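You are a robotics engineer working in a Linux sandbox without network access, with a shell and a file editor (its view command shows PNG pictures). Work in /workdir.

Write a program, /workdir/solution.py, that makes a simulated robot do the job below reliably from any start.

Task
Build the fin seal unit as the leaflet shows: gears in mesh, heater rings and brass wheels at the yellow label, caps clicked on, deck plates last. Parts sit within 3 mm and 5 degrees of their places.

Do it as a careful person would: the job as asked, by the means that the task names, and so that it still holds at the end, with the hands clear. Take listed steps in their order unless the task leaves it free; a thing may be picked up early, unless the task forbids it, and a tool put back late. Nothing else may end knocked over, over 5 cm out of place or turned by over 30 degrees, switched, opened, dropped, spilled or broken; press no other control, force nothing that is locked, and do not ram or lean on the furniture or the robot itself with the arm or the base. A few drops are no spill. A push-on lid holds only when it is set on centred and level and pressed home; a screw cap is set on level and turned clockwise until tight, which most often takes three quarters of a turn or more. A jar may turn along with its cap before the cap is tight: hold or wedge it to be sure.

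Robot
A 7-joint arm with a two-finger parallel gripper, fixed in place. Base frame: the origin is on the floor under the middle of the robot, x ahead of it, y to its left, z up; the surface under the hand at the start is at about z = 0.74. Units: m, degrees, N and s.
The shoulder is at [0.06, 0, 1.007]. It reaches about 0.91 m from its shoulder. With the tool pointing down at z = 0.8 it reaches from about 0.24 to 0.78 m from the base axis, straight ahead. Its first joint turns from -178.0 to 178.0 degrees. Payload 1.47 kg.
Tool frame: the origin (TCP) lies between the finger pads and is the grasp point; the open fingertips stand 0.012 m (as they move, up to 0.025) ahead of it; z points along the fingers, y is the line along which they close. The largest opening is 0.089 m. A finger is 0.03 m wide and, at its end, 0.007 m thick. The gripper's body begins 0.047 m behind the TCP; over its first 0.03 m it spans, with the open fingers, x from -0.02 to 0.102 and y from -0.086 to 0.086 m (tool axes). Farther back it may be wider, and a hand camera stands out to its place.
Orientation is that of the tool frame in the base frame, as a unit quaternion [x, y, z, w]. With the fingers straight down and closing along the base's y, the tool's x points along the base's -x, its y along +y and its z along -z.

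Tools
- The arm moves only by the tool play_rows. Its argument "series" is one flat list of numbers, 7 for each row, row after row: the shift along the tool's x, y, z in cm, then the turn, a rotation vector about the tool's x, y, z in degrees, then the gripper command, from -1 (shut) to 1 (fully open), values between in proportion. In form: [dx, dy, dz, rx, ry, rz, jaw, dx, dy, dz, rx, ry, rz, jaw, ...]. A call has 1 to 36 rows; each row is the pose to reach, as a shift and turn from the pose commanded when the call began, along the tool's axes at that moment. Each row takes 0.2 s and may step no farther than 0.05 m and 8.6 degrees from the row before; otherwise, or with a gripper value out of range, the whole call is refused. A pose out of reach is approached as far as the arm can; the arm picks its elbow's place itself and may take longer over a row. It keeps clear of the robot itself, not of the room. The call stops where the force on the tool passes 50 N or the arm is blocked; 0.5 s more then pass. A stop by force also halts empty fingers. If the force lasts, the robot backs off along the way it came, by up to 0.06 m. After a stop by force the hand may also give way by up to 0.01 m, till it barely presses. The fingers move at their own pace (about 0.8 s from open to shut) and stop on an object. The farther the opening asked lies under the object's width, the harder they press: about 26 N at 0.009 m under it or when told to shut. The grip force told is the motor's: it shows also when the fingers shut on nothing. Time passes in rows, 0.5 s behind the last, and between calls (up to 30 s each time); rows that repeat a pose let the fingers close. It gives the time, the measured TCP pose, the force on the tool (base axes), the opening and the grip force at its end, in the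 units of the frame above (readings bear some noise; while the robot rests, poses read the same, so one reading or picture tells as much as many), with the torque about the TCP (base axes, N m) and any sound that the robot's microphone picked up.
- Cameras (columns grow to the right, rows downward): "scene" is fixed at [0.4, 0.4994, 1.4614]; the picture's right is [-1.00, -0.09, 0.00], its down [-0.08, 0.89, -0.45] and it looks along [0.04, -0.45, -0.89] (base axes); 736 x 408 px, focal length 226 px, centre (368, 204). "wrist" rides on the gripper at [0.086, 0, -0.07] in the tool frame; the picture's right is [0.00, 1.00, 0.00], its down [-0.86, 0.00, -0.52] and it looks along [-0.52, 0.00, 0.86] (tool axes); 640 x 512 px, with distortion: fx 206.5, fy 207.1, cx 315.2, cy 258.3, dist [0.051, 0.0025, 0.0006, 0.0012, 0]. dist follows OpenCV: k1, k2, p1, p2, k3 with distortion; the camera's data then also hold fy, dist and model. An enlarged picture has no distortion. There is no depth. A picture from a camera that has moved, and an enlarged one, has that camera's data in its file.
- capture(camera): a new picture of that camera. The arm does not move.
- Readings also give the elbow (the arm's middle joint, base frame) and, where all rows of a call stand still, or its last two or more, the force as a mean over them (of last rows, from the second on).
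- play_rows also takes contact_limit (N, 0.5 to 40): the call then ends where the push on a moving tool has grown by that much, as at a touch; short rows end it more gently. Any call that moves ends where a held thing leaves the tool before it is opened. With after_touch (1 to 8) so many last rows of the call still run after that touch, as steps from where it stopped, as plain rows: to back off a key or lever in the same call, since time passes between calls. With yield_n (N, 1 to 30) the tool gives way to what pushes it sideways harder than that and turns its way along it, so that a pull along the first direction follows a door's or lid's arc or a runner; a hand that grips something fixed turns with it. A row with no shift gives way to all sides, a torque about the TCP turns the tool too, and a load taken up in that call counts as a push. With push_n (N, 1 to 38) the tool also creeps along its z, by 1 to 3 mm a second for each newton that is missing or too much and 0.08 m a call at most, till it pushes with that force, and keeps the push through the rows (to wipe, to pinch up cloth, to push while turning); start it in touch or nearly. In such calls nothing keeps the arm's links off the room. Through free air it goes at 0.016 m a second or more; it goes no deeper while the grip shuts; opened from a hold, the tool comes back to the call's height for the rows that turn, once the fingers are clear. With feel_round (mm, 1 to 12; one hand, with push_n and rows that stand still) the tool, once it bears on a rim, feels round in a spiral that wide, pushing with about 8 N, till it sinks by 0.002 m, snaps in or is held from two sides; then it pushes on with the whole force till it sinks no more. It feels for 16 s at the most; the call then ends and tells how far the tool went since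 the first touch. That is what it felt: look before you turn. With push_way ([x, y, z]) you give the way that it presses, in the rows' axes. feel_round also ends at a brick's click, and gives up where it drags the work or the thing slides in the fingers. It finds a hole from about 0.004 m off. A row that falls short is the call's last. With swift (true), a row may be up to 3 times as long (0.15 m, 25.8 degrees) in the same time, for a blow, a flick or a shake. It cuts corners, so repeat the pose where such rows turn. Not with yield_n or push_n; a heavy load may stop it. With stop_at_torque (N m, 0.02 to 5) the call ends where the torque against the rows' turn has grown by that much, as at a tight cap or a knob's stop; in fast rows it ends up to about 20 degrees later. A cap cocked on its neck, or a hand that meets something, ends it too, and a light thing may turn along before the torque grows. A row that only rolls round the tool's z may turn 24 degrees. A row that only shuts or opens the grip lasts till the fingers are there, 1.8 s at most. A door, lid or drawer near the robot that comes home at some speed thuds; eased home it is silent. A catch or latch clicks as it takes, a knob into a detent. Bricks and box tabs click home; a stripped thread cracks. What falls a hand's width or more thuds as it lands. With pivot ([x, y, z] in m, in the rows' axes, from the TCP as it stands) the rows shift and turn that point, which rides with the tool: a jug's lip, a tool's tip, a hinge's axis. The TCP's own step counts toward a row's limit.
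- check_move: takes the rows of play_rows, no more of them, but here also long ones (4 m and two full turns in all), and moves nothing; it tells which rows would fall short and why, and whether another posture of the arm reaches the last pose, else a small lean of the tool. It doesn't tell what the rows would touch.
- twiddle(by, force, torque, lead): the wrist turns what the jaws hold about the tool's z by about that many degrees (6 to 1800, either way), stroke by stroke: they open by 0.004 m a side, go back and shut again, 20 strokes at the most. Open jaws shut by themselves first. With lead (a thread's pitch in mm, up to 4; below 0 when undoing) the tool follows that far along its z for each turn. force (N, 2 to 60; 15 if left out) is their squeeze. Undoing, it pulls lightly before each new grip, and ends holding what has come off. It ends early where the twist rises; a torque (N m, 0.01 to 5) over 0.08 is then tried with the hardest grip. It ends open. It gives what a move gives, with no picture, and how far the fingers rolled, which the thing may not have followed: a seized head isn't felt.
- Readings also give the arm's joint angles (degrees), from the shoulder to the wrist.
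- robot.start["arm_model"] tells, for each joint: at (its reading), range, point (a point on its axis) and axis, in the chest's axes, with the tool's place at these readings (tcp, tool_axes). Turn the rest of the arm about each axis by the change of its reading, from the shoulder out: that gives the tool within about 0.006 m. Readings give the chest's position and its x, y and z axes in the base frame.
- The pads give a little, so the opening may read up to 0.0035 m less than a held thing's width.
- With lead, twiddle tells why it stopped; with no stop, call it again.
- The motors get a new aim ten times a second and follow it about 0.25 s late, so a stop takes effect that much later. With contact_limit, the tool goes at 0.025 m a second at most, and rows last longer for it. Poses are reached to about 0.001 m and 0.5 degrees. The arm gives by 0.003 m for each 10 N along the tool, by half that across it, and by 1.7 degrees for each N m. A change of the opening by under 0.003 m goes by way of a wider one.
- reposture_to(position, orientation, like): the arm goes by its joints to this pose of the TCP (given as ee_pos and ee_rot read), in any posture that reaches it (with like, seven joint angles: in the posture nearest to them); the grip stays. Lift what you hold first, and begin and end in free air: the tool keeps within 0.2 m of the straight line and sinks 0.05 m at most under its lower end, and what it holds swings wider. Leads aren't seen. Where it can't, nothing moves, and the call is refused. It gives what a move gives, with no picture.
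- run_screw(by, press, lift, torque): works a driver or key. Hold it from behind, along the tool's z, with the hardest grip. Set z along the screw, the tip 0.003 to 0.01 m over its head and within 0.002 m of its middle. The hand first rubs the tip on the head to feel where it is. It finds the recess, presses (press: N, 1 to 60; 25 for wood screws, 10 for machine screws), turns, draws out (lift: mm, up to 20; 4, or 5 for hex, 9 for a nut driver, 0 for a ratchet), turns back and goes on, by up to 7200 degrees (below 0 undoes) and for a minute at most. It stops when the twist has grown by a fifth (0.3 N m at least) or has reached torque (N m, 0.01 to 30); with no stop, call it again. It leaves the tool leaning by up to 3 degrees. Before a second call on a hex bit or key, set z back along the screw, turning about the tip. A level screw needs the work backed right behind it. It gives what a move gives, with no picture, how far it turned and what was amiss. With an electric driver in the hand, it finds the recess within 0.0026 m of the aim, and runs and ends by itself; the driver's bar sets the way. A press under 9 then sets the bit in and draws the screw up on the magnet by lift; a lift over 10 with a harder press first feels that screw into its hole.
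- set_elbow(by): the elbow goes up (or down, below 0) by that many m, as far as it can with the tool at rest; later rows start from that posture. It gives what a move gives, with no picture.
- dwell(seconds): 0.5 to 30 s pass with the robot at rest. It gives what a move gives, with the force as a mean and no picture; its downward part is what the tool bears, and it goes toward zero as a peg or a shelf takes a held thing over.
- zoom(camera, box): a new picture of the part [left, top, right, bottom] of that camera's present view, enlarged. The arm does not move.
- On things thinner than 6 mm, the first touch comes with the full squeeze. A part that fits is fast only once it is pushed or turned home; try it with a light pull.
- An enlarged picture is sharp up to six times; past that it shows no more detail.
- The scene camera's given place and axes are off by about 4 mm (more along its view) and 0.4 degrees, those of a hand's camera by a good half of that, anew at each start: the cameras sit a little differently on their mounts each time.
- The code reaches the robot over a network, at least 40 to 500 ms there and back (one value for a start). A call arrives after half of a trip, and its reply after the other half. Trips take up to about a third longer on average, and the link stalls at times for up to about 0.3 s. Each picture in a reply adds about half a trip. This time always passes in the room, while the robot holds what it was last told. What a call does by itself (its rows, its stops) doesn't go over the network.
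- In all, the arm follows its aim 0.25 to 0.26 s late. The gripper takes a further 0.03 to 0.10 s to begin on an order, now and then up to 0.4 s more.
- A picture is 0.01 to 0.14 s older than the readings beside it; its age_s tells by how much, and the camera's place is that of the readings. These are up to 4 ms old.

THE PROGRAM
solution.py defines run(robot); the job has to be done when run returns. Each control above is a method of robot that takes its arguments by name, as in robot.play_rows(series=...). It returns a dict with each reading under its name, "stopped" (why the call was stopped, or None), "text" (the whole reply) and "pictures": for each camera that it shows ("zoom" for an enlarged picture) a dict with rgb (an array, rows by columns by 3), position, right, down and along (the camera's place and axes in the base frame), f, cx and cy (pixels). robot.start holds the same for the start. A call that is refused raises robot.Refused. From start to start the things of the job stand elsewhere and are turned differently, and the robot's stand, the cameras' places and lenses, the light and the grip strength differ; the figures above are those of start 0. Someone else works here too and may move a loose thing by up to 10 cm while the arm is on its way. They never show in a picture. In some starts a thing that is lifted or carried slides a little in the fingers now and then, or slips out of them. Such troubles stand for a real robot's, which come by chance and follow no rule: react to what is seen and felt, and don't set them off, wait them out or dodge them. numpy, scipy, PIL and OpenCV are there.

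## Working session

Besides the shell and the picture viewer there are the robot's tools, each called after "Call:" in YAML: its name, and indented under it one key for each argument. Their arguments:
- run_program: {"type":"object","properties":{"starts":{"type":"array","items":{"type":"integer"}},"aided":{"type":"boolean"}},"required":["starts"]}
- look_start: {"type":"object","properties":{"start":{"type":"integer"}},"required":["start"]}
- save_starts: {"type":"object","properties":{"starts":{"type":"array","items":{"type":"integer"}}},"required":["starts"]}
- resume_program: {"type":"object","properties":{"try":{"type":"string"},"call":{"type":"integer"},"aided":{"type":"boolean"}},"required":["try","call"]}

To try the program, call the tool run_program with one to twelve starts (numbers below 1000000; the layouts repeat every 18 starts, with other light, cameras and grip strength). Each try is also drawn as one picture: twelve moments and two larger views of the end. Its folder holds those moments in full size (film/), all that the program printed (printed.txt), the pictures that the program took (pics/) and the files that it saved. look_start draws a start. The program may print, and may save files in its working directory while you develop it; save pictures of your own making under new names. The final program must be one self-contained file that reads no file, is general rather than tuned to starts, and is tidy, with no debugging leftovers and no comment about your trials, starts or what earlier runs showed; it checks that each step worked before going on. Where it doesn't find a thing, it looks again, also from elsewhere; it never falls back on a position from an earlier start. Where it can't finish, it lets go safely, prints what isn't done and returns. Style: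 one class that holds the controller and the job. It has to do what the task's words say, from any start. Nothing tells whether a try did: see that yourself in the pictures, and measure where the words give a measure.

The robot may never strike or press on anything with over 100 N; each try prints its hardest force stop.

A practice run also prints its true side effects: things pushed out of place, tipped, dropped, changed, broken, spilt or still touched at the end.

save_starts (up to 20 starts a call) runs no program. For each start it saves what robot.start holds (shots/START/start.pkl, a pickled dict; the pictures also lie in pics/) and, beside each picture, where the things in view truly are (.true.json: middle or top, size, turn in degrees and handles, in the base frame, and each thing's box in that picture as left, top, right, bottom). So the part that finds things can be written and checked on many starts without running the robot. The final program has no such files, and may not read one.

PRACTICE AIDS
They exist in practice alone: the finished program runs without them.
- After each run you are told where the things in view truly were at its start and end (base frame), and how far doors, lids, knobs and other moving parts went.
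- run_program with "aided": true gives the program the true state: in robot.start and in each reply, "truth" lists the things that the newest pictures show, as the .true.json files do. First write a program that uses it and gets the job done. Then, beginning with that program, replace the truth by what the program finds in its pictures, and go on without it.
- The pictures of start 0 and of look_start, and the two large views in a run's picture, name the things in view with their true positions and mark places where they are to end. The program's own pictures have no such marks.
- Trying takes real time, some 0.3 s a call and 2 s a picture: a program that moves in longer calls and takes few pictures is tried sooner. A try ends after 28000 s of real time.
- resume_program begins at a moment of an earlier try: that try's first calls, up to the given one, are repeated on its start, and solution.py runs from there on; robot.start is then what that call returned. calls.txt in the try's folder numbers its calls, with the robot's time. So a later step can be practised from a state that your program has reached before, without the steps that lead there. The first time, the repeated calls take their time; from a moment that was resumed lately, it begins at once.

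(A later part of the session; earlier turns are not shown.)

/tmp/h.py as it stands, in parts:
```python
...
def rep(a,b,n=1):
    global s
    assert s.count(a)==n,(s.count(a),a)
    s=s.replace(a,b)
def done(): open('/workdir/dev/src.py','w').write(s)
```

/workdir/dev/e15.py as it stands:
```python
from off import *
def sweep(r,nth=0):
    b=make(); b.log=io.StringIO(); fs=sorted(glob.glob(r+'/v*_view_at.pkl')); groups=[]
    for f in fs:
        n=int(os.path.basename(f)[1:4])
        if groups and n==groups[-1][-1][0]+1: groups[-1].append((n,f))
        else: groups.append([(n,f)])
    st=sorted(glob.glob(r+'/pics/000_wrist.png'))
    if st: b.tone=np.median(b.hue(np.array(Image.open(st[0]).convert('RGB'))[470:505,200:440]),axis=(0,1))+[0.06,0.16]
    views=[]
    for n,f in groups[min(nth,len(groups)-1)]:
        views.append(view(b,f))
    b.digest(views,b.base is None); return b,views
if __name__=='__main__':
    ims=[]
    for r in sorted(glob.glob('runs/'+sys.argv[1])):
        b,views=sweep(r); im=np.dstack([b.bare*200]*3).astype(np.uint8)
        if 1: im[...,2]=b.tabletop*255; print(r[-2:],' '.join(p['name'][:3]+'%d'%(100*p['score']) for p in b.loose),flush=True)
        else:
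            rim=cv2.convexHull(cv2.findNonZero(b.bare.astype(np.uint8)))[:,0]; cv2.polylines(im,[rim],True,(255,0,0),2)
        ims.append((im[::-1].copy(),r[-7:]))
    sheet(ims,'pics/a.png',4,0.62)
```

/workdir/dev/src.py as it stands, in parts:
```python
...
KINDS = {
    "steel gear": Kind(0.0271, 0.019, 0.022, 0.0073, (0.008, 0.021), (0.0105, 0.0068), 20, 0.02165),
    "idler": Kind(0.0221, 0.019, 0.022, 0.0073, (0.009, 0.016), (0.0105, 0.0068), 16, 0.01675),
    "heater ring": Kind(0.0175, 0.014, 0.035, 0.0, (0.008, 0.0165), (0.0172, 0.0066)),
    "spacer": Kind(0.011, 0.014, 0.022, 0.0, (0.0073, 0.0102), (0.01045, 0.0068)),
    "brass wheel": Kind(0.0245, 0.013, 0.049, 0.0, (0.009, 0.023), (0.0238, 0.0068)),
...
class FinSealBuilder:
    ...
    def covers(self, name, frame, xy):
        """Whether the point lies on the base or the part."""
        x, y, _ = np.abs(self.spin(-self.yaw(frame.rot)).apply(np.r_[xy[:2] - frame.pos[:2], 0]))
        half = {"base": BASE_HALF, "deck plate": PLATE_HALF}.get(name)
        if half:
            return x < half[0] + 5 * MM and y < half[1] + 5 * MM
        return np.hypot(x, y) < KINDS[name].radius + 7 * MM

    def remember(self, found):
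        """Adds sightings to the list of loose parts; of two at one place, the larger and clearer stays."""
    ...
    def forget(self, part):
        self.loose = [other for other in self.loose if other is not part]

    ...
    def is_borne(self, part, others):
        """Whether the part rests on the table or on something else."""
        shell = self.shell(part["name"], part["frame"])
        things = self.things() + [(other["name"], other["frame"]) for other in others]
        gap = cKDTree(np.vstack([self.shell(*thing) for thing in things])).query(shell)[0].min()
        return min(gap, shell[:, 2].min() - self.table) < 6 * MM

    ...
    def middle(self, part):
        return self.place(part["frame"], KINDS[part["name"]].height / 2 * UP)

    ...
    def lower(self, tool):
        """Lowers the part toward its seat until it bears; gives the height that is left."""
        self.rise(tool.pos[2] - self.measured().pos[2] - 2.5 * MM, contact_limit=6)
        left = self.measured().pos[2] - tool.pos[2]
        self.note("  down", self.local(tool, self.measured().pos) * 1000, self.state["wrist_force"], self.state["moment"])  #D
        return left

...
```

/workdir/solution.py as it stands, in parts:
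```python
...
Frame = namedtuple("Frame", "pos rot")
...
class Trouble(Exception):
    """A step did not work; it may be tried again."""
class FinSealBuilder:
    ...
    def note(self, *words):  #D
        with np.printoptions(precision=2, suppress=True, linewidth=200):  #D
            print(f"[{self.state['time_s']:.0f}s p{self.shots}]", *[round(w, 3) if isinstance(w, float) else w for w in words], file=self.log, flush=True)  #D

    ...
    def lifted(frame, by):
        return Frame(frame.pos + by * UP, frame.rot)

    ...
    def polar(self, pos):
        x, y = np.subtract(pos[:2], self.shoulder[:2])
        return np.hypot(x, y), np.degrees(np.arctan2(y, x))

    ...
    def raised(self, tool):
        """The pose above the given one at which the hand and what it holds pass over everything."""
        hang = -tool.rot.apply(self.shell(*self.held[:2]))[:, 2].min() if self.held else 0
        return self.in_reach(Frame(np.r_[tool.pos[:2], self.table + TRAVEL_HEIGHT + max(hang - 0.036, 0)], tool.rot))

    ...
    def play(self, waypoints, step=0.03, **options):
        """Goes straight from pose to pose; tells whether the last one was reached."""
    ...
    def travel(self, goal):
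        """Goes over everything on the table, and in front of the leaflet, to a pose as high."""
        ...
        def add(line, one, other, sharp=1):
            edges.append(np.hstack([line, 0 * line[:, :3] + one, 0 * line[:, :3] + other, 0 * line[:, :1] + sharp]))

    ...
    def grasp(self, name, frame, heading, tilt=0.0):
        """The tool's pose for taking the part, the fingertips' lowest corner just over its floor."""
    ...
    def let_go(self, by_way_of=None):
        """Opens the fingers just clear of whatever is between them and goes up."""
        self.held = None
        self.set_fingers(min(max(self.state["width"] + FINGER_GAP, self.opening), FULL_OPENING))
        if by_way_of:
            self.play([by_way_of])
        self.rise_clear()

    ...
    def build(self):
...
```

```bash
cd /workdir && sed -n 1600,1925p dev/src.py
```

```text
        self.rise_clear()
        part.update(frame=Frame(part["frame"].pos + 0.8 * shift, part["frame"].rot), stray=True)
        return part

    def rescue(self, part):
        """Takes a stray from where it fell and lays it on the table, as upright as one grip allows."""
        name, self.focus = part["name"], self.middle(part)
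        found = self.hunt(name, self.focus, KINDS[name].radius + 0.04)
        if not found:
            raise Trouble(f"the {name} is not where it was seen")
        part = min(found, key=lambda new: np.linalg.norm(self.middle(new) - self.focus))
        self.focus = self.middle(part)
        if not self.is_awkward(part):
            return part
        pinch = self.choose_pinch(part)
        if pinch is None:
            return self.nudge(part)
        tool, width = pinch
        shift = self.way_out(part, tool, width)
        self.reach_in(part, tool, width + FINGER_GAP)
        self.close_on(part, tool, width)
        aside = Frame(self.aim.pos + shift, self.aim.rot)
        if not self.play([aside, self.lifted(aside, max(self.table + 0.13 - aside.pos[2], 0.02))], contact_limit=15):
            self.play([tool], contact_limit=8)
            self.held = None
            raise Trouble(f"the {name} is caught")
        return self.put_down()

    # ---------------------------------------------------------------- putting down

    def free_spot(self, attitude):
        """The tool's pose for laying the part in the hand on a bare place, well within reach."""
        name, hold, _, width = self.held
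        room = cv2.distanceTransform(self.bare, cv2.DIST_L2, 3) * MAP_STEP
        obstacles, steep = self.obstacles(), self.lean(attitude) < 172
        tree, here = cKDTree(obstacles[:, :2]), self.polar(self.aim.pos)[1]
        turns = (0, 50, -50, 90, -90, 130, -130) if steep else (np.clip(self.wrist_turn(self.aim), -160, 160),)
        spots = []
        for radius, bearing, turn in itertools.product(np.arange(0.42, 0.7, 0.02), here + np.arange(-90, 91, 3), turns):
            rot = self.spin(bearing + turn) * attitude
            points = self.shell(name, Frame(np.zeros(3), rot * hold.rot), 0.012)
            offset = self.around(radius, bearing, self.table) - np.r_[points.mean(0)[:2], points[:, 2].min()]
            tool, rim = Frame(offset - rot.apply(hold.pos), rot), (points + offset)[:, :2]
            gap = min(self.on_map(room, rim).min(), 0.05)
            gap = min(gap, tree.query(rim)[0].min()) if gap > 0.008 else 0
            if gap > 0.008:
                spots.append((gap - 0.02 * np.linalg.norm(tool.pos[:2] - self.aim.pos[:2])
                              - 3e-5 * abs(turn - self.wrist_turn(self.aim)), tool))
        for _, tool in sorted(spots, key=lambda spot: -spot[0]):
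            if self.is_easy(tool) and self.is_easy(self.lifted(tool, 0.04)) and min(
                    self.wrist_room(tool, obstacles), *self.clearances(tool, width + 0.012, obstacles)) > 0.01:
                return tool
        raise Trouble("there is no free place on the table")

    def put_down(self):
        """Lays the part in the hand on a free place, as upright as can be; gives it as a loose part."""
        name, hold, _, width = self.held
        attitude, miss, gap = self.laying(name, hold, width)
        for _ in range(3):
            tool = self.lifted(self.free_spot(attitude), gap)
            self.travel(self.raised(tool))
            self.play([self.lifted(tool, 0.06), self.lifted(tool, 0 if gap else -6 * MM)], contact_limit=4)
            frame = self.chain(self.measured(), hold)
            self.note("put down", frame.pos * 1000, "lean", self.lean(frame.rot), "gap", gap * 1000, "left", (self.measured().pos - tool.pos) * 1000, self.state["joint angles"])  #D
            if self.measured().pos[2] < tool.pos[2] + 0.012 + 0.02 * (name == "deck plate"):
                break
            col, row = ((frame.pos[:2] - self.map_corner) / MAP_STEP).astype(int)
            self.bare[row - 10:row + 11, col - 10:col + 11] = 0
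        self.let_go(self.backed(self.aim, 0.02))
        part = {"name": name, "frame": frame, "score": 1.0, "stray": miss > 10}
        if not part["stray"]:
            part["frame"] = self.flat(self.middle(part), self.yaw(frame.rot))
        self.look(self.span(name, frame, 0.03))  #D
        self.loose.append(part)
        return part

    def let_go(self, by_way_of=None):
        """Opens the fingers just clear of whatever is between them and goes up."""
        self.held = None
        self.set_fingers(min(max(self.state["width"] + FINGER_GAP, self.opening), FULL_OPENING))
        if by_way_of:
            self.play([by_way_of])
        self.rise_clear()

    # ---------------------------------------------------------------- fitting

    def tool_for(self, goal):
        """The tool's pose that brings the part in the hand to the goal."""
        return self.leaned(self.chain(goal, self.invert(self.held.frame)), goal.pos)

    def choose_pose(self, slot):
        """Of the turns at which the part fits its place, the one that leaves the hand most room."""
        kind, seat = KINDS[slot.name], self.seat(slot)
        turns = [0] if slot.name == "deck plate" else np.arange(0, 360, 360 / (kind.teeth or 45))
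        tools = [self.tool_for(Frame(seat.pos, self.spin(turn) * seat.rot)) for turn in turns]
        obstacles = self.obstacles(slot)
        tool = max(tools, key=lambda tool: self.rate(tool, kind.grip + 0.008, obstacles))
        self.note("place rating", 1000 * self.rate(tool, kind.grip + 0.008, obstacles), self.wrist_turn(tool), self.polar(tool.pos)[0], 1000 * np.minimum(self.clearances(tool, kind.grip + 0.008, obstacles), 0.02), "lean", np.degrees(np.arccos(-tool.rot.apply(UP)[2] - 1e-9)))  #D
        return tool

    def base_in_place(self):
        """Whether a look past the held part shows the base where it was."""
        view = self.look(self.span("base", self.base, 0.01), 230)
        frame, share = self.fit([view], "base", self.base, (3 * MM, 3 * MM, 0, 0, 0, 2), (2 * MM, MM, MM))
        self.note("base", share, self.local(self.base, frame.pos) * 1000, self.yaw(frame.rot) - self.yaw(self.base.rot))  #D
        return share > 0.35 and np.linalg.norm(frame.pos - self.base.pos) < 1.2 * MM

    def measure_hold(self, lead):
        """Measures how the part sits in the fingers now: it may have turned, slid or tipped on the way.

        It is taken to be level and as deep in the fingers as it was, unless a free fit is better by lead.
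        """
        (name, _, hold, _), tool = self.held, self.measured()
        kind, frame = KINDS[name], self.chain(tool, hold)
        view = self.look(self.span(name, frame, 0.01))
        phases = np.arange(-4, 5) * 40 / kind.teeth if kind.teeth else [0]
        slides = self.grid(9 * MM, 0.5 * MM)[:, [0, 2, 1]]
        ranges, turn = (MM, 0.7 * MM, 0.5 * MM), 3.0 if kind.teeth else 0.0

        def spun(frame):
            return [Frame(frame.pos, frame.rot * self.spin(phase)) for phase in phases]

        level = self.best_match(view, name, spun(frame), tool.rot.apply(slides[np.abs(slides[:, 2]) < 1e-6]))
        level, share = self.fit([view], name, level, (2 * MM, 0.5 * MM, 0.05 * MM, 0, 0, turn), ranges, tool.rot)
        tips = [self.turned(level, tool.pos, tool.rot.apply([0, tip, 0])) for tip in np.arange(-20, 21, 2.5)]
        free = self.best_match(view, name, tips, tool.rot.apply(slides))
        free = self.best_match(view, name, spun(free), tool.rot.apply(self.grid(MM, 0.5 * MM)[:, [0, 2, 1]]))
        free, free_share = self.fit([view], name, free, (2 * MM, 0.5 * MM, 2 * MM, 0, 2, turn), ranges, tool.rot)
        for f, sh in ((level, share), (free, free_share)):  #D
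            self.note("hold", sh, (self.local(tool, f.pos) - hold.pos) * 1000, (tool.rot.inv() * f.rot * hold.rot.inv()).as_rotvec(degrees=True), "w", self.state["width"])  #D
        if abs(free.pos[2] - level.pos[2]) > 2 * MM:
            lead = min(lead, 0.03)
        now = self.chain(self.invert(tool), free if free_share > share + lead else level)
        now.pos[1] = hold.pos[1]
        self.held = self.held._replace(frame=now)
        middle = self.place(now, [0, 0, kind.height])
        if max(share, free_share) < 0.4 or abs(middle[0]) > 8 * MM or now.rot.apply(UP)[2] > -np.cos(np.radians(6)):
            raise Trouble(f"the {name} sits badly in the fingers")

    def lower(self, tool):
        """Lowers the part toward its seat until it bears; gives the height that is left."""
        self.rise(tool.pos[2] - self.measured().pos[2] - 2.5 * MM, contact_limit=6)
        left = self.measured().pos[2] - tool.pos[2]
        self.note("  down", self.local(tool, self.measured().pos) * 1000, self.state["wrist_force"], self.state["moment"])  #D
        return left

    def wiggle(self, slot, on_top):
        """Gives way to any side load, presses lightly and works the part about, till bore or teeth find their way."""
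        start = Frame(self.aim.pos + SIDE_GIVE * np.multiply(self.state["wrist_force"], [1, 1, 0]), self.aim.rot)
        teeth, pivot = KINDS[slot.name].teeth, self.place(start, self.held.frame.pos)
        swing = 180 / teeth if teeth and not on_top else 0.8
        reach = 2 * MM if on_top else 0.6 * MM
        poses = []
        for angle in np.linspace(0, 4 * np.pi, 19):
            pose = self.turned(start, pivot, swing * np.sin(angle / 2) * UP)
            poses.append(Frame(pose.pos + reach * np.array([np.cos(angle), np.sin(angle), 0]) - 1.5 * MM * UP, pose.rot))
        self.play(poses + [start])

    def press(self, reach):
        """Presses down, at most twice, until a click is heard."""
        for depth in (reach, 4 * MM):
            if not self.clicked:
                self.rise(-depth, contact_limit=24)
                self.note("  press", self.local(self.base, self.measured().pos) * 1000, self.state["wrist_force"], self.clicked)  #D

    def press_from_above(self, slot):
        """Presses a cap that has not clicked in the grip with the shut fingertips."""
        top = self.seat(slot).pos + (KINDS["cap"].height + self.fingertip(0.0)) * UP
        obstacles = self.obstacles(slot)
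        tool = max((self.leaned(Frame(top, self.downward(heading)), top) for heading in range(0, 360, 10)),
                   key=lambda tool: self.rate(tool, 0.0, obstacles))
        self.opening = 0.0
        self.travel(self.raised(tool))
        self.settle(self.lifted(tool, 0.01))
        self.press(0.018)
        self.rise_clear()

    def try_cap(self, slot):
        """Tries a cap with a light pull. One that is not fast comes off, to be set on anew."""
        seat, grip, obstacles = self.seat(slot), KINDS["cap"].grip, self.obstacles(slot)
        tool = max((self.leaned(self.grasp("cap", seat, heading), seat.pos) for heading in range(0, 360, 10)),
                   key=lambda tool: self.rate(tool, grip + FINGER_GAP, obstacles))
        self.reach_in({"name": "cap", "frame": seat}, tool, grip + FINGER_GAP)
        self.close_on({"name": "cap", "frame": seat}, tool, grip)
        start, load = self.aim, self.state["wrist_force"][2]
        for height in np.arange(1.5, 8, 1.5) * MM:
            self.play([self.lifted(start, height)])
            self.note("  pull", self.local(self.base, self.measured().pos) * 1000, self.state["wrist_force"])  #D
            if self.state["wrist_force"][2] < load - 3:
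                self.play([start])
                self.let_go()
                return
        raise Trouble("the cap did not click on")

    def insert(self, slot, tool, lead):
        """Brings the part down its shaft or onto its pins; tells whether it got to its seat."""
        entry = {"idler": STUB_TOP, "deck plate": PIN_TOP}.get(slot.name, SHAFT_TOP) - slot.z
        home = {"cap": 4 * MM, "deck plate": 2.2 * MM}.get(slot.name, 3.5 * MM)
        self.play([self.lifted(tool, entry + 0.012)], contact_limit=6)
        self.measure_hold(lead)
        tool = self.nearest_pose(slot, tool)
        self.settle(self.lifted(tool, entry + 4 * MM), lever=0.15 if slot.name == "deck plate" else 0.06)
        self.note("over", self.local(self.measured(), self.lifted(tool, entry + 4 * MM).pos) * 1000, self.state["joint angles"])  #D
        self.clicked = False
        left = self.lower(tool)
        for _ in range(2):
            if left > home:
                self.wiggle(slot, left > entry - 2 * MM)
                left = self.lower(tool)
        return left <= home

    def install(self, slot):
        """Carries the part in the hand to the unit and leaves it on its seat."""
        self.focus = self.seat(slot).pos
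        self.travel(self.raised(self.choose_pose(slot)))
        if not self.base_in_place():
            self.locate_base()
            self.travel(self.raised(self.choose_pose(slot)))
        tool = self.choose_pose(slot)
        if not any(self.insert(slot, tool, lead) for lead in (0.15, 0.0, 0.15)):
            raise Trouble(f"the {slot.name} does not go home")
        if slot.name == "cap":
            self.press(8 * MM)
        self.let_go()
        if not (self.clicked or self.is_seated(slot)):
            raise Trouble(f"the {slot.name} is not seen on its seat")

    def is_seated(self, slot, least_share=0.5):
        """Whether a look from where the hand is shows the part on its seat."""
        kind, seat = KINDS[slot.name], self.seat(slot)
        view = self.look(self.span(slot.name, seat, 0.02))
        turns = np.arange(9) * 40 / kind.teeth if kind.teeth else [0]
        frame = self.best_match(view, slot.name, [Frame(seat.pos, self.spin(turn) * seat.rot) for turn in turns],
                                self.grid(MM, 0.5 * MM))
        freedom = (0.5 * MM, 0.5 * MM, MM, 0, 0, 3.0 if kind.teeth else 0.0)
        frame, share = self.fit([view], slot.name, frame, freedom, (MM, 0.7 * MM, 0.5 * MM))
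        self.note("seated", share, (frame.pos - seat.pos) * 1000)  #D
        return share > least_share and np.linalg.norm(frame.pos - seat.pos) < 3.5 * MM

    def has_landed(self, slot):
        """Whether a part that was lost has come to lie just where it belongs, as seen from two sides."""
        seat = self.seat(slot)
        for turn in np.array([110, 20]) * np.copysign(1, self.wrist_turn(self.aim)):
            self.travel(self.raised(Frame(seat.pos, self.downward(self.polar(seat.pos)[1] + turn))))
            if not self.is_seated(slot, 0.65):
                return False
        return True

    def nearest_pose(self, slot, tool):
        """The pose next to the given one that brings the part, as it is now held, to its seat."""
        seat, kind = self.seat(slot), KINDS[slot.name]
        turn = self.yaw(tool.rot * self.held.frame.rot) - self.yaw(seat.rot)
        turn -= self.wrap(turn, 360 / kind.teeth if kind.teeth else 360 if slot.name == "deck plate" else 1)
        return self.tool_for(Frame(seat.pos, self.spin(turn) * seat.rot))

    # ---------------------------------------------------------------- the job

    def recover(self, name):
        """Frees the hand after a step that did not work, and sees how things lie now."""
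        self.failures.append((self.focus, self.aim))
        focus = self.focus
        if self.held:
            self.put_down()
        self.let_go()
        self.hunt(name, focus)

    def fit_next(self, attempt):
        """Fetches and fits the next part in the leaflet's order."""
        slot = SLOTS[len(self.done)]
        self.note("==", slot, attempt)  #D
        if attempt:
            self.recover(slot.name)
        else:
            self.clicked, self.leniency = False, 0.0
        if not (attempt and (self.clicked or self.has_landed(slot))):
            self.fetch(slot.name)
            self.install(slot)
        for step in (self.press_from_above, self.try_cap):
            if slot.name == "cap" and not self.clicked:
                step(slot)
        self.done.append(slot)
        needed = {later.name for later in SLOTS[len(self.done):]}
        self.loose = [part for part in self.loose if part["name"] in needed
                      and np.linalg.norm(part["frame"].pos - self.seat(slot).pos) > 0.01]

    def withdraw(self, attempt):
        """Lays down whatever is held and takes the hand up and away from the unit."""
        if attempt:
            self.mend_posture()
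        if self.held:
            self.put_down()
        self.let_go()
        bearing = self.polar(self.aim.pos)[1]
        self.travel(Frame(self.around(0.4, bearing, self.table + 0.28), self.downward(bearing + 90)))

    def persist(self, step, attempts=ATTEMPTS):
        """Tries a step again while it does not work; tells whether it worked in the end."""
        for attempt in range(attempts):
            try:
                step(attempt)
                return True
            except (Trouble, self.robot.Refused, ValueError, cv2.error) as trouble:
                print(f"Attempt {attempt + 1}: {trouble}.")
                if not isinstance(trouble, Trouble):  #D
                    import traceback  #D
                    self.note("EXCEPTION", traceback.format_exc())  #D
                self.note("TROUBLE", trouble)  #D
        return False

    def build(self):
        if self.persist(lambda _: self.locate_base(), len(SWEEPS)):
            while len(self.done) < len(SLOTS) and self.persist(self.fit_next):
                pass
        if not self.persist(self.withdraw, 3):
            print("The hand could not withdraw.")
        missing = [slot.name for slot in SLOTS[len(self.done):]]
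        print("Not fitted: " + ", ".join(missing) if missing else "The fin seal unit is built.")


def run(robot):
    FinSealBuilder(robot).build()
```

```bash
cd /workdir && cat /tmp/h.py; cat dev/e27.py; cat dev/exp_rec.py | head -80; cat dev/bx.sh; cat dev/build.py; ls | head -50
```

```text
s=open('/workdir/dev/src.py').read()
def rep(a,b,n=1):
    global s
    assert s.count(a)==n,(s.count(a),a)
    s=s.replace(a,b)
def done(): open('/workdir/dev/src.py','w').write(s)
from e15 import *
# usage: run name firstviews [half] : re-run hunts with the loose list of that time
r='runs/'+sys.argv[1]; name=sys.argv[2].replace('_',' '); b,_=sweep(r); half=float(sys.argv[4]) if len(sys.argv)>4 else .16
for k0 in map(int,sys.argv[3].split(',')):
    fs=[glob.glob(f'{r}/v{k:03d}_*')[0] for k in range(k0,k0+4)]
    vs=[view(b,f) for f in fs]; d=pickle.load(open(fs[0],'rb'))
    b.loose=[dict(p,frame=Frame(*p['frame'])) for p in d['loose'] if p['name']!=name]
    c=np.mean([v['position'] for v in vs],0); b.log=sys.stdout; t=time.time(); b.weigh(vs,name); found=b.any_lying(vs,name,c,half); print(k0,[(np.round(b.middle(p)*1000),round(p['score'],2),p['stray']) for p in found],round(time.time()-t))


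ODDS = {"cap": 0.7, "spacer": 0.8, "heater ring": 0.4, "idler": 0.3, "steel gear": 0.25, "deck plate": 0.2}


class Exp(FinSealBuilder):
    def __init__(self, robot):
        super().__init__(robot)
        self.rng = np.random.default_rng(int(abs(self.lens["f"] * 1000 + self.aim.pos[0] * 1e5)) % 100000)
        self.seen = set()

    def install(self, slot):
        rng = self.rng
        if slot not in self.seen and rng.random() < ODDS.get(slot.name, 0.25):
            self.seen.add(slot)
            goal, unit = self.raised(self.choose_pose(slot)), rng.random() < 0.45
            self.rise_clear()
            path = self.arc(self.aim, goal)
            n = len(path) - 1 - int(rng.integers(0, 3)) if unit else int(rng.integers(0, max(len(path) - 4, 1)))
            n = max(n, 1)
            self.play(path[:n], 0.048)
            self.held, series, last = None, [], self.aim
            for i, pose in enumerate((path[n:] + [goal] * 3)[:3]):
                w = 2 * (KINDS[slot.name].grip + 0.006) / FULL_OPENING - 1
                series += [*100 * self.local(self.aim, pose.pos), *(self.aim.rot.inv() * pose.rot).as_rotvec(degrees=True), w]
                last = pose
            self.state = self.robot.play_rows(series=[float(x) for x in series])
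            self.aim, self.focus = last, path[min(n, len(path) - 1)].pos
            self.note("DROP", slot.name, unit, self.local(self.base, self.focus) * 1000, self.state.get("heard"))
            raise Trouble("dropped on purpose")
        self.seen.add(slot)
        super().install(slot)


def run(robot):
    Exp(robot).build()
#!/bin/bash
cd /workdir; python3 dev/build.py; cat dev/$1 >> solution.py; python3 -c "import ast;ast.parse(open('solution.py').read())"
import sys,re
s=open('/workdir/dev/src.py').read()
if len(sys.argv)>1 and sys.argv[1]=='final':
    s=''.join(l for l in s.splitlines(True) if not l.rstrip().endswith('#D'))
    s=re.sub(r'\n{3,}(?=    )','\n\n',s)
open('/workdir/solution.py','w').write(s)
dev
pics
runs
shots
solution.py
start0
```

```bash
cd /workdir && d=$(ls -d */026_start111 026_start111 2>/dev/null | head -1); echo $d; grep -n -E "TROUBLE|lying|suspects|==|sight|map" $d/log.txt | sed -n 12,75p | cut -c1-220
```

```text
runs/026_start111
66:[163s p21] TROUBLE the steel gear slipped out of the fingers
67:[163s p21] == Slot(name='steel gear', xy=(0.045, -0.025), z=0.017, turn=0) 2
68:[177s p25] lying steel gear 0.87380505 0.887 0.437 [200.48 476.53 748.05] lean 0.982 False sunk 0.0
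69:[177s p25] lying steel gear 0.8423459 0.873 0.43 [306.07 510.94 749.05] lean 2.823 False sunk 0.0
70:[177s p25] lying steel gear 0.43716705 0.125 0.164 [ 45.34 401.38 760.35] lean 87.073 True sunk 0.0
71:[177s p25] lying steel gear 0.43653408 0.128 0.146 [140.05 308.38 761.63] lean 87.424 True sunk 0.0
76:[210s p27] sight [('steel', 0.86, 205, 476), ('steel', 1.0, 306, 511)]
88:[239s p31] == Slot(name='steel gear', xy=(0.045, 0.025), z=0.017, turn=9) 0
92:[242s p32] sight [('steel', 1.0, 306, 313), ('steel', 1.0, 304, 314), ('steel', 1.0, 373, 381), ('steel', 1.0, 374, 381), ('steel', 0.99, 374, 382), ('idler', 0.82, 420, 451), ('space', 0.97, 462, 409), ('space', 0.53
106:[277s p36] == Slot(name='steel gear', xy=(-0.045, -0.025), z=0.017, turn=0) 0
110:[280s p37] sight [('steel', 1.0, 304, 314)]
123:[313s p41] == Slot(name='steel gear', xy=(-0.045, 0.025), z=0.017, turn=9) 0
127:[317s p42] sight [('steel', 1.0, 199, 478), ('space', 0.99, 159, 573)]
140:[346s p46] == Slot(name='idler', xy=(0.0, 0.025), z=0.017, turn=0) 0
144:[350s p47] sight [('idler', 0.76, 421, 449), ('heate', 0.41, 463, 406), ('space', 1.0, 463, 406), ('space', 0.63, 424, 448), ('cap', 0.64, 531, 531)]
165:[400s p52] == Slot(name='heater ring', xy=(0.045, -0.025), z=0.036, turn=0) 0
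169:[406s p53] sight [('heate', 0.99, 789, -72), ('brass', 0.4, 790, -71), ('brass', 0.41, 686, -65)]
188:[422s p54] TROUBLE the heater ring slipped out of the fingers
189:[422s p54] == Slot(name='heater ring', xy=(0.045, -0.025), z=0.036, turn=0) 1
190:[439s p58] lying heater ring 0.8275922 0.669 0.673 [ 735.32 -208.84  760.73] lean 1.385 True sunk 0.0
196:[474s p63] lying heater ring 0.37905845 0.059 0.362 [709.83 430.24 765.47] lean 75.107 True sunk 0.0
204:[500s p70] map [('deck ', 0.9, 497, 147), ('deck ', 0.9, 445, 95), ('brass', 1.0, 681, -64), ('brass', 1.0, 709, 37), ('green', 0.98, 650, 106), ('green', 0.96, 615, 3), ('heate', 1.0, 732, -218), ('space', 1.0, 159,
205:[500s p70] suspects [[   0.56  744.   -195.9   750.12]]
206:[530s p74] lying heater ring 0.8509722 0.68 0.685 [ 735.3  -208.7   760.48] lean 1.227 True sunk 0.0
207:[530s p74] lying heater ring 0.32372144 -0.023 0.686 [ 735.28 -208.72  760.03] lean 1.425 True sunk 0.0
215:[563s p81] map [('deck ', 0.9, 497, 147), ('deck ', 0.9, 445, 95), ('brass', 1.0, 681, -64), ('brass', 1.0, 709, 37), ('green', 0.98, 650, 106), ('green', 0.96, 615, 2), ('heate', 1.0, 731, -215), ('space', 1.0, 159,
216:[563s p81] suspects [[   0.46  756.   -215.9   750.12]]
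217:[596s p85] lying heater ring 0.8490033 0.708 0.671 [ 734.87 -209.08  760.74] lean 3.625 True sunk 0.0
218:[596s p85] lying heater ring 0.30933598 -0.021 0.682 [ 735.24 -208.73  760.29] lean 1.262 True sunk 0.0
222:[614s p86] sight [('heate', 0.4, 738, -199), ('brass', 0.49, 735, -205), ('brass', 0.46, 740, -198)]
223:[614s p86] TROUBLE the heater ring is not where it was seen
224:[614s p86] == Slot(name='heater ring', xy=(0.045, -0.025), z=0.036, turn=0) 2
225:[630s p90] lying heater ring 0.83455306 0.719 0.695 [ 734.88 -208.9   761.87] lean 2.368 True sunk 0.0
227:[660s p95] lying heater ring 0.8548466 0.695 0.645 [ 735.14 -208.98  759.91] lean 2.433 True sunk 0.0
228:[660s p95] lying heater ring 0.33743986 -0.021 0.651 [ 735.13 -208.74  759.85] lean 1.303 True sunk 0.0
229:[660s p95] TROUBLE the heater ring is not where it was seen
230:[660s p95] == Slot(name='heater ring', xy=(0.045, -0.025), z=0.036, turn=0) 3
231:[693s p99] lying heater ring 0.8365775 0.725 0.698 [ 734.51 -209.05  761.36] lean 5.779 True sunk 0.0
233:[722s p104] lying heater ring 0.37707612 0.063 0.374 [712.63 429.61 757.6 ] lean 74.879 True sunk 0.0
240:[748s p110] map [('deck ', 0.9, 497, 147), ('deck ', 0.9, 445, 95), ('brass', 1.0, 681, -64), ('brass', 1.0, 709, 37), ('green', 0.98, 647, 110), ('green', 0.97, 614, 3), ('heate', 0.97, 732, -214), ('space', 1.0, 15
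241:[748s p110] suspects []
249:[787s p117] map [('deck ', 0.91, 444, 96), ('deck ', 0.91, 496, 146), ('brass', 1.0, 681, -64), ('brass', 1.0, 709, 37), ('green', 0.98, 647, 110), ('green', 0.97, 614, 3), ('heate', 0.97, 732, -214), ('space', 1.0, 
250:[787s p117] suspects [[   0.36  756.   -215.9   750.12]
252:[828s p121] lying heater ring 0.46114233 0.089 0.319 [703.65 557.56 782.  ] lean 76.774 True sunk 0.0
253:[856s p125] lying heater ring 0.84840906 0.707 0.666 [ 734.97 -209.09  760.56] lean 3.856 True sunk 0.0
254:[856s p125] lying heater ring 0.3067161 -0.021 0.677 [ 735.3  -208.67  760.27] lean 2.187 True sunk 0.0
255:[886s p129] lying heater ring 0.85575265 0.699 0.629 [ 734.96 -209.04  760.24] lean 3.343 True sunk 0.0
256:[886s p129] lying heater ring 0.32858264 -0.022 0.636 [ 735.24 -208.73  760.11] lean 0.908 True sunk 0.0
257:[886s p129] TROUBLE the heater ring is not where it was seen
258:[886s p129] == Slot(name='heater ring', xy=(0.045, -0.025), z=0.036, turn=0) 4
259:[918s p133] lying heater ring 0.83538693 0.736 0.686 [ 734.42 -209.13  761.46] lean 6.069 True sunk 0.0
261:[944s p138] lying heater ring 0.37436137 0.059 0.362 [711.66 432.02 756.89] lean 75.032 True sunk 0.0
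268:[967s p144] map [('deck ', 0.91, 444, 96), ('deck ', 0.91, 496, 146), ('brass', 1.0, 681, -64), ('brass', 1.0, 707, 36), ('green', 0.99, 614, 2), ('green', 0.99, 646, 109), ('heate', 0.98, 732, -214), ('space', 1.0, 
269:[967s p144] suspects []
277:[1010s p151] map [('deck ', 0.91, 444, 96), ('deck ', 0.91, 496, 146), ('brass', 1.0, 681, -64), ('brass', 1.0, 707, 36), ('green', 0.99, 614, 2), ('green', 0.99, 646, 109), ('heate', 0.98, 732, -214), ('space', 1.0,
278:[1010s p151] suspects [[   0.47  756.   -215.9   750.12]]
279:[1047s p155] lying heater ring 0.84882617 0.705 0.681 [ 734.85 -209.03  760.75] lean 3.254 True sunk 0.0
280:[1047s p155] lying heater ring 0.3105996 -0.02 0.688 [ 735.21 -208.93  760.39] lean 4.467 True sunk 0.0
281:[1075s p159] lying heater ring 0.8562201 0.698 0.644 [ 735.04 -209.12  760.37] lean 3.188 True sunk 0.0
282:[1075s p159] lying heater ring 0.34252053 -0.022 0.65 [ 735.21 -208.77  760.07] lean 1.178 True sunk 0.0
283:[1075s p159] TROUBLE the heater ring is not where it was seen
284:[1075s p159] == Slot(name='heater ring', xy=(0.045, -0.025), z=0.036, turn=0) 5
285:[1109s p163] lying heater ring 0.8356759 0.734 0.684 [ 734.42 -209.36  761.21] lean 6.934 True sunk 0.0
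287:[1138s p168] lying heater ring 0.37105823 0.056 0.384 [714.48 426.61 756.77] lean 75.201 True sunk 0.0
```

```bash
cd /workdir && cp dev/src.py dev/src_v7.py && cat /tmp/h.py - > /tmp/p40.py <<'EOF'
rep('''            if outline > least - self.leniency and self.is_borne(part, found) and all(
                    np.linalg.norm(self.middle(part) - self.middle(other)) > 0.015 for other in found):
                found.append(part)
''','''            beyond_doubt = outline > 0.55 and colour > 0.4
            if outline > least - self.leniency and (beyond_doubt or self.is_borne(part, found)) and all(
                    np.linalg.norm(self.middle(part) - self.middle(other)) > 0.015 for other in found):
                found.append(part)
''')
rep('''        self.loose = [part for part in self.loose
                      if part["name"] != name or np.linalg.norm(self.middle(part)[:2] - centre[:2]) > half - 0.02]
        plain =''','''        former = [part for part in self.loose
                  if part["name"] == name and np.linalg.norm(self.middle(part)[:2] - centre[:2]) < half - 0.02]
        for part in former:
            self.forget(part)
        plain =''')
rep('''                      if all(np.linalg.norm(self.middle(part) - self.middle(new)) > 0.015 for new in found)]
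        self.remember(found)
        return found
''','''                      if all(np.linalg.norm(self.middle(part) - self.middle(new)) > 0.015 for new in found)]
        self.remember(found + [part for part in former if any(self.lies_on(new, part) for new in found)])
        return found

    def lies_on(self, upper, lower):
        """Whether one part lies on top of another, and so hides it."""
        rise = self.middle(upper)[2] - self.middle(lower)[2]
        return (not lower.get("stray") and rise > 0.7 * KINDS[lower["name"]].height
                and self.covers(lower["name"], lower["frame"], self.middle(upper)))
''')
rep('''np.linalg.norm(self.middle(part) - self.middle(other)) > 0.012 for other in kept):''','''np.linalg.norm(self.middle(part) - self.middle(other)) > 0.01 for other in kept):''')
done()
EOF
python3 /tmp/p40.py && python3 dev/build.py && cd dev && cat e15.py | head -40; cd .. && python3 dev/e27.py 026_start111 heater_ring 55,87 2>&1 | tail
```

```text
from off import *
def sweep(r,nth=0):
    b=make(); b.log=io.StringIO(); fs=sorted(glob.glob(r+'/v*_view_at.pkl')); groups=[]
    for f in fs:
        n=int(os.path.basename(f)[1:4])
        if groups and n==groups[-1][-1][0]+1: groups[-1].append((n,f))
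        else: groups.append([(n,f)])
    st=sorted(glob.glob(r+'/pics/000_wrist.png'))
    if st: b.tone=np.median(b.hue(np.array(Image.open(st[0]).convert('RGB'))[470:505,200:440]),axis=(0,1))+[0.06,0.16]
    views=[]
    for n,f in groups[min(nth,len(groups)-1)]:
        views.append(view(b,f))
    b.digest(views,b.base is None); return b,views
if __name__=='__main__':
    ims=[]
    for r in sorted(glob.glob('runs/'+sys.argv[1])):
        b,views=sweep(r); im=np.dstack([b.bare*200]*3).astype(np.uint8)
        if 1: im[...,2]=b.tabletop*255; print(r[-2:],' '.join(p['name'][:3]+'%d'%(100*p['score']) for p in b.loose),flush=True)
        else:
            rim=cv2.convexHull(cv2.findNonZero(b.bare.astype(np.uint8)))[:,0]; cv2.polylines(im,[rim],True,(255,0,0),2)
        ims.append((im[::-1].copy(),r[-7:]))
    sheet(ims,'pics/a.png',4,0.62)
[0s p0] lying heater ring 0.82603204 0.667 0.678 [ 735.36 -208.66  760.95] lean 1.513 True sunk 0.0
55 [(array([ 735., -209.,  761.]), 1, np.True_)] 7
[0s p0] lying heater ring 0.83221895 0.727 0.69 [ 734.89 -209.42  761.3 ] lean 8.588 True sunk 0.0
87 [(array([ 735., -209.,  761.]), 1, np.True_)] 6
```

```bash
cd /workdir && cat > dev/exp_stack.py <<'EOF'


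class Exp(FinSealBuilder):
    def __init__(self, robot):
        super().__init__(robot)
        self.rng = np.random.default_rng(int(abs(self.lens["f"] * 1000 + self.aim.pos[0] * 1e5)) % 100000)
        self.seen = set()

    def install(self, slot):
        rng = self.rng
        others = [p for p in self.loose if p["name"] == slot.name and p["score"] > 0.7 and self.polar(p["frame"].pos)[0] < 0.68]
        if slot.name not in self.seen and others and slot.name != "deck plate" and rng.random() < 0.7:
            self.seen.add(slot.name)
            other = others[int(rng.integers(len(others)))]
            kind = KINDS[slot.name]
            off = np.r_[rng.normal(0, 0.2 * kind.radius, 2), kind.height + 0.004]
            tool = self.grasp(slot.name, Frame(other["frame"].pos + off, other["frame"].rot), self.polar(other["frame"].pos)[1] + 70)
            self.travel(self.raised(tool))
            self.play([self.lifted(tool, 0.02), tool], contact_limit=4)
            self.let_go()
            self.focus = other["frame"].pos + np.r_[rng.normal(0, 0.03, 2), 0]
            self.note("DROP", slot.name, "on", other["frame"].pos * 1000, off * 1000, self.state.get("heard"))
            raise Trouble("stacked on purpose")
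        super().install(slot)


def run(robot):
    Exp(robot).build()
EOF
dev/bx.sh exp_stack.py && tail -5 solution.py
```

```text
        super().install(slot)


def run(robot):
    Exp(robot).build()
```

Call:
run_program:
  starts: [1034,1035,1036,1037]
  aided: true

```text
start 1034: the program ran to its end; ended at 3180 s after 1382 calls; force stops 0; side effects: none; picture: runs/027_start1034/film.png
truly, at the start (base frame, m): fin seal base middle [0.648, -0.035, 0.783], turned -89.0 degrees; steel gear middle [0.453, 0.129, 0.749], turned 8.0 degrees; plain spacer middle [0.582, 0.291, 0.747], turned 147.0 degrees; green pulling wheel middle [0.456, -0.272, 0.746], turned -100.0 degrees; steel gear middle [0.473, 0.335, 0.749], turned 124.0 degrees; green pulling wheel middle [0.542, -0.273, 0.746], turned 173.0 degrees; steel gear middle [0.653, 0.161, 0.749], turned -88.0 degrees; heater ring middle [0.486, -0.466, 0.747], turned -29.0 degrees; brass sealing wheel middle [0.466, -0.392, 0.746], turned 132.0 degrees; steel gear middle [0.573, 0.147, 0.749], turned -175.0 degrees; heater ring middle [0.571, -0.482, 0.747], turned -67.0 degrees; brass sealing wheel middle [0.66, -0.335, 0.746], turned 97.0 degrees; nylon idler gear middle [0.724, 0.171, 0.749], turned 95.0 degrees; deck plate middle [0.44, -0.051, 0.75], turned -100.0 degrees; deck plate middle [0.537, -0.044, 0.75], turned -90.0 degrees; shaft cap middle [0.702, 0.247, 0.747], turned 17.0 degrees
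truly, at the end (base frame, m): fin seal base middle [0.648, -0.035, 0.783], turned -89.0 degrees; steel gear middle [0.622, 0.009, 0.766], turned 145.0 degrees; green pulling wheel middle [0.672, 0.011, 0.796], turned 77.0 degrees; steel gear middle [0.624, -0.08, 0.766], turned 37.0 degrees; green pulling wheel middle [0.622, 0.009, 0.796], turned 45.0 degrees; steel gear middle [0.672, 0.01, 0.766], turned -152.0 degrees; heater ring middle [0.674, -0.08, 0.783], turned -30.0 degrees; brass sealing wheel middle [0.624, -0.08, 0.796], turned 124.0 degrees; steel gear middle [0.674, -0.08, 0.766], turned -98.0 degrees; brass sealing wheel middle [0.674, -0.079, 0.796], turned 55.0 degrees; nylon idler gear middle [0.673, -0.035, 0.766], turned 68.0 degrees; deck plate middle [0.676, -0.035, 0.83], turned -89.0 degrees; deck plate middle [0.619, -0.035, 0.83], turned 91.0 degrees
Attempt 1: stacked on purpose.
Attempt 1: the steel gear does not lie as it was seen.
Attempt 2: the steel gear does not lie as it was seen.
Attempt 3: the steel gear is not where it was seen.
Attempt 4: the steel gear is not where it was seen.
Attempt 1: stacked on purpose.
Attempt 1: stacked on purpose.
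Attempt 1: the green wheel sits badly in the fingers.
Attempt 1: stacked on purpose.
The fin seal unit is built.

start 1035: the program ran to its end; ended at 2989 s after 1238 calls; force stops 0; side effects: none; picture: runs/027_start1035/film.png
truly, at the start (base frame, m): fin seal base middle [0.729, -0.055, 0.783], turned -98.0 degrees; steel gear middle [0.542, 0.146, 0.749], turned 179.0 degrees; plain spacer middle [0.478, 0.352, 0.747], turned 166.0 degrees; green pulling wheel middle [0.483, -0.253, 0.746], turned -129.0 degrees; steel gear middle [0.515, 0.265, 0.749], turned -96.0 degrees; plain spacer middle [0.498, 0.205, 0.747], turned -50.0 degrees; green pulling wheel middle [0.606, -0.277, 0.746], turned -159.0 degrees; steel gear middle [0.644, 0.144, 0.749], turned 59.0 degrees; heater ring middle [0.514, -0.505, 0.747], turned 89.0 degrees; brass sealing wheel middle [0.485, -0.361, 0.746], turned 75.0 degrees; steel gear middle [0.641, 0.251, 0.749], turned -131.0 degrees; heater ring middle [0.664, -0.551, 0.747], turned -155.0 degrees; brass sealing wheel middle [0.608, -0.384, 0.746], turned -144.0 degrees; nylon idler gear middle [0.792, 0.164, 0.749], turned 81.0 degrees; deck plate middle [0.483, -0.042, 0.75], turned -83.0 degrees; deck plate middle [0.579, -0.086, 0.75], turned -92.0 degrees
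truly, at the end (base frame, m): fin seal base middle [0.729, -0.055, 0.783], turned -98.0 degrees; steel gear middle [0.64, 0.252, 0.768], turned -19.0 degrees; plain spacer middle [0.478, 0.352, 0.747], turned 166.0 degrees; green pulling wheel middle [0.483, -0.253, 0.746], turned -129.0 degrees; steel gear middle [0.698, -0.096, 0.766], turned -154.0 degrees; plain spacer middle [0.498, 0.205, 0.747], turned -50.0 degrees; green pulling wheel middle [0.606, -0.277, 0.746], turned -159.0 degrees; steel gear middle [0.747, -0.103, 0.766], turned 95.0 degrees; heater ring middle [0.514, -0.505, 0.747], turned 89.0 degrees; brass sealing wheel middle [0.485, -0.361, 0.746], turned 75.0 degrees; steel gear middle [0.641, 0.251, 0.749], turned -131.0 degrees; heater ring middle [0.664, -0.551, 0.747], turned -155.0 degrees; brass sealing wheel middle [0.608, -0.384, 0.746], turned -144.0 degrees; nylon idler gear middle [0.792, 0.164, 0.749], turned 81.0 degrees; deck plate middle [0.483, -0.042, 0.75], turned -83.0 degrees; deck plate middle [0.579, -0.086, 0.75], turned -92.0 degrees
Attempt 1: stacked on purpose.
Attempt 1: the steel gear does not lie as it was seen.
Attempt 2: the steel gear does not lie as it was seen.
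Attempt 3: the steel gear is not where it was seen.
Attempt 4: the steel gear is not where it was seen.
Attempt 5: the steel gear is not where it was seen.
Attempt 6: the steel gear is not where it was seen.
Attempt 7: the steel gear is not where it was seen.
Attempt 8: the steel gear is not where it was seen.
Attempt 9: the steel gear is not where it was seen.
Attempt 10: the steel gear is not where it was seen.
Not fitted: steel gear, steel gear, idler, heater ring, heater ring, spacer, spacer, brass wheel, brass wheel, green wheel, green wheel, cap, cap, cap, cap, deck plate, deck plate

start 1036: the program ran to its end; ended at 1593 s after 858 calls; force stops 0; side effects: none; picture: runs/027_start1036/film.png
truly, at the start (base frame, m): fin seal base middle [0.639, -0.012, 0.783], turned 82.0 degrees; steel gear middle [0.416, 0.196, 0.749], turned 106.0 degrees; plain spacer middle [0.386, 0.274, 0.747], turned 20.0 degrees; green pulling wheel middle [0.406, -0.271, 0.746], turned -47.0 degrees; steel gear middle [0.462, 0.408, 0.749], turned -105.0 degrees; plain spacer middle [0.501, 0.245, 0.747], turned -143.0 degrees; green pulling wheel middle [0.527, -0.197, 0.746], turned -79.0 degrees; steel gear middle [0.571, 0.194, 0.749], turned 66.0 degrees; heater ring middle [0.386, -0.422, 0.747], turned -122.0 degrees; brass sealing wheel middle [0.458, -0.357, 0.746], turned 72.0 degrees; steel gear middle [0.599, 0.35, 0.749], turned 30.0 degrees; heater ring middle [0.533, -0.398, 0.747], turned -73.0 degrees; brass sealing wheel middle [0.607, -0.358, 0.746], turned -22.0 degrees; nylon idler gear middle [0.648, 0.169, 0.749], turned 91.0 degrees; deck plate middle [0.383, -0.007, 0.75], turned -94.0 degrees; deck plate middle [0.49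, -0.009, 0.75], turned -92.0 degrees
truly, at the end (base frame, m): fin seal base middle [0.639, -0.012, 0.783], turned 82.0 degrees; steel gear middle [0.607, -0.053, 0.766], turned 108.0 degrees; green pulling wheel middle [0.657, -0.06, 0.796], turned -180.0 degrees; green pulling wheel middle [0.607, -0.053, 0.796], turned 3.0 degrees; brass sealing wheel middle [0.621, 0.036, 0.796], turned 179.0 degrees; steel gear middle [0.62, 0.037, 0.766], turned 39.0 degrees; brass sealing wheel middle [0.67, 0.029, 0.796], turned 39.0 degrees; nylon idler gear middle [0.614, -0.008, 0.766], turned 58.0 degrees; deck plate middle [0.667, -0.015, 0.83], turned -98.0 degrees; deck plate middle [0.612, -0.007, 0.83], turned 82.0 degrees
Attempt 1: stacked on purpose.
Attempt 1: stacked on purpose.
Attempt 1: stacked on purpose.
Attempt 1: stacked on purpose.
Attempt 1: stacked on purpose.
The fin seal unit is built.

start 1037: the program ran to its end; ended at 1900 s after 965 calls; force stops 0; side effects: none; picture: runs/027_start1037/film.png
truly, at the start (base frame, m): fin seal base middle [0.622, -0.109, 0.783], turned -92.0 degrees; steel gear middle [0.382, 0.099, 0.749], turned -29.0 degrees; plain spacer middle [0.422, 0.239, 0.747], turned 28.0 degrees; green pulling wheel middle [0.461, -0.291, 0.746], turned -19.0 degrees; steel gear middle [0.335, 0.218, 0.749], turned -50.0 degrees; plain spacer middle [0.766, 0.226, 0.747], turned -6.0 degrees; green pulling wheel middle [0.53, -0.288, 0.746], turned -92.0 degrees; steel gear middle [0.558, 0.076, 0.749], turned -79.0 degrees; heater ring middle [0.421, -0.524, 0.747], turned -89.0 degrees; brass sealing wheel middle [0.375, -0.346, 0.746], turned -39.0 degrees; steel gear middle [0.557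, 0.182, 0.749], turned -72.0 degrees; heater ring middle [0.549, -0.472, 0.747], turned 81.0 degrees; brass sealing wheel middle [0.466, -0.376, 0.746], turned 49.0 degrees; nylon idler gear middle [0.709, 0.147, 0.749], turned -155.0 degrees; deck plate middle [0.399, -0.114, 0.75], turned -91.0 degrees; deck plate middle [0.475, -0.081, 0.75], turned -88.0 degrees
truly, at the end (base frame, m): fin seal base middle [0.622, -0.109, 0.783], turned -92.0 degrees; steel gear middle [0.645, -0.155, 0.766], turned -137.0 degrees; green pulling wheel middle [0.648, -0.065, 0.796], turned -56.0 degrees; steel gear middle [0.648, -0.065, 0.766], turned -137.0 degrees; green pulling wheel middle [0.599, -0.064, 0.796], turned -69.0 degrees; steel gear middle [0.595, -0.153, 0.766], turned -128.0 degrees; brass sealing wheel middle [0.595, -0.153, 0.796], turned 116.0 degrees; steel gear middle [0.598, -0.063, 0.766], turned -57.0 degrees; brass sealing wheel middle [0.645, -0.155, 0.796], turned -143.0 degrees; nylon idler gear middle [0.647, -0.11, 0.766], turned -159.0 degrees; deck plate middle [0.594, -0.108, 0.83], turned 88.0 degrees; deck plate middle [0.65, -0.11, 0.83], turned -92.0 degrees
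Attempt 1: stacked on purpose.
Attempt 1: the spacer slipped out of the fingers.
Attempt 1: stacked on purpose.
Attempt 2: the brass wheel slipped out of the fingers.
Attempt 1: the brass wheel slipped out of the fingers.
Attempt 2: the brass wheel slipped out of the fingers.
Attempt 3: the brass wheel slipped out of the fingers.
Attempt 4: the brass wheel slipped out of the fingers.
Attempt 1: stacked on purpose.
Attempt 1: stacked on purpose.
The fin seal unit is built.
```

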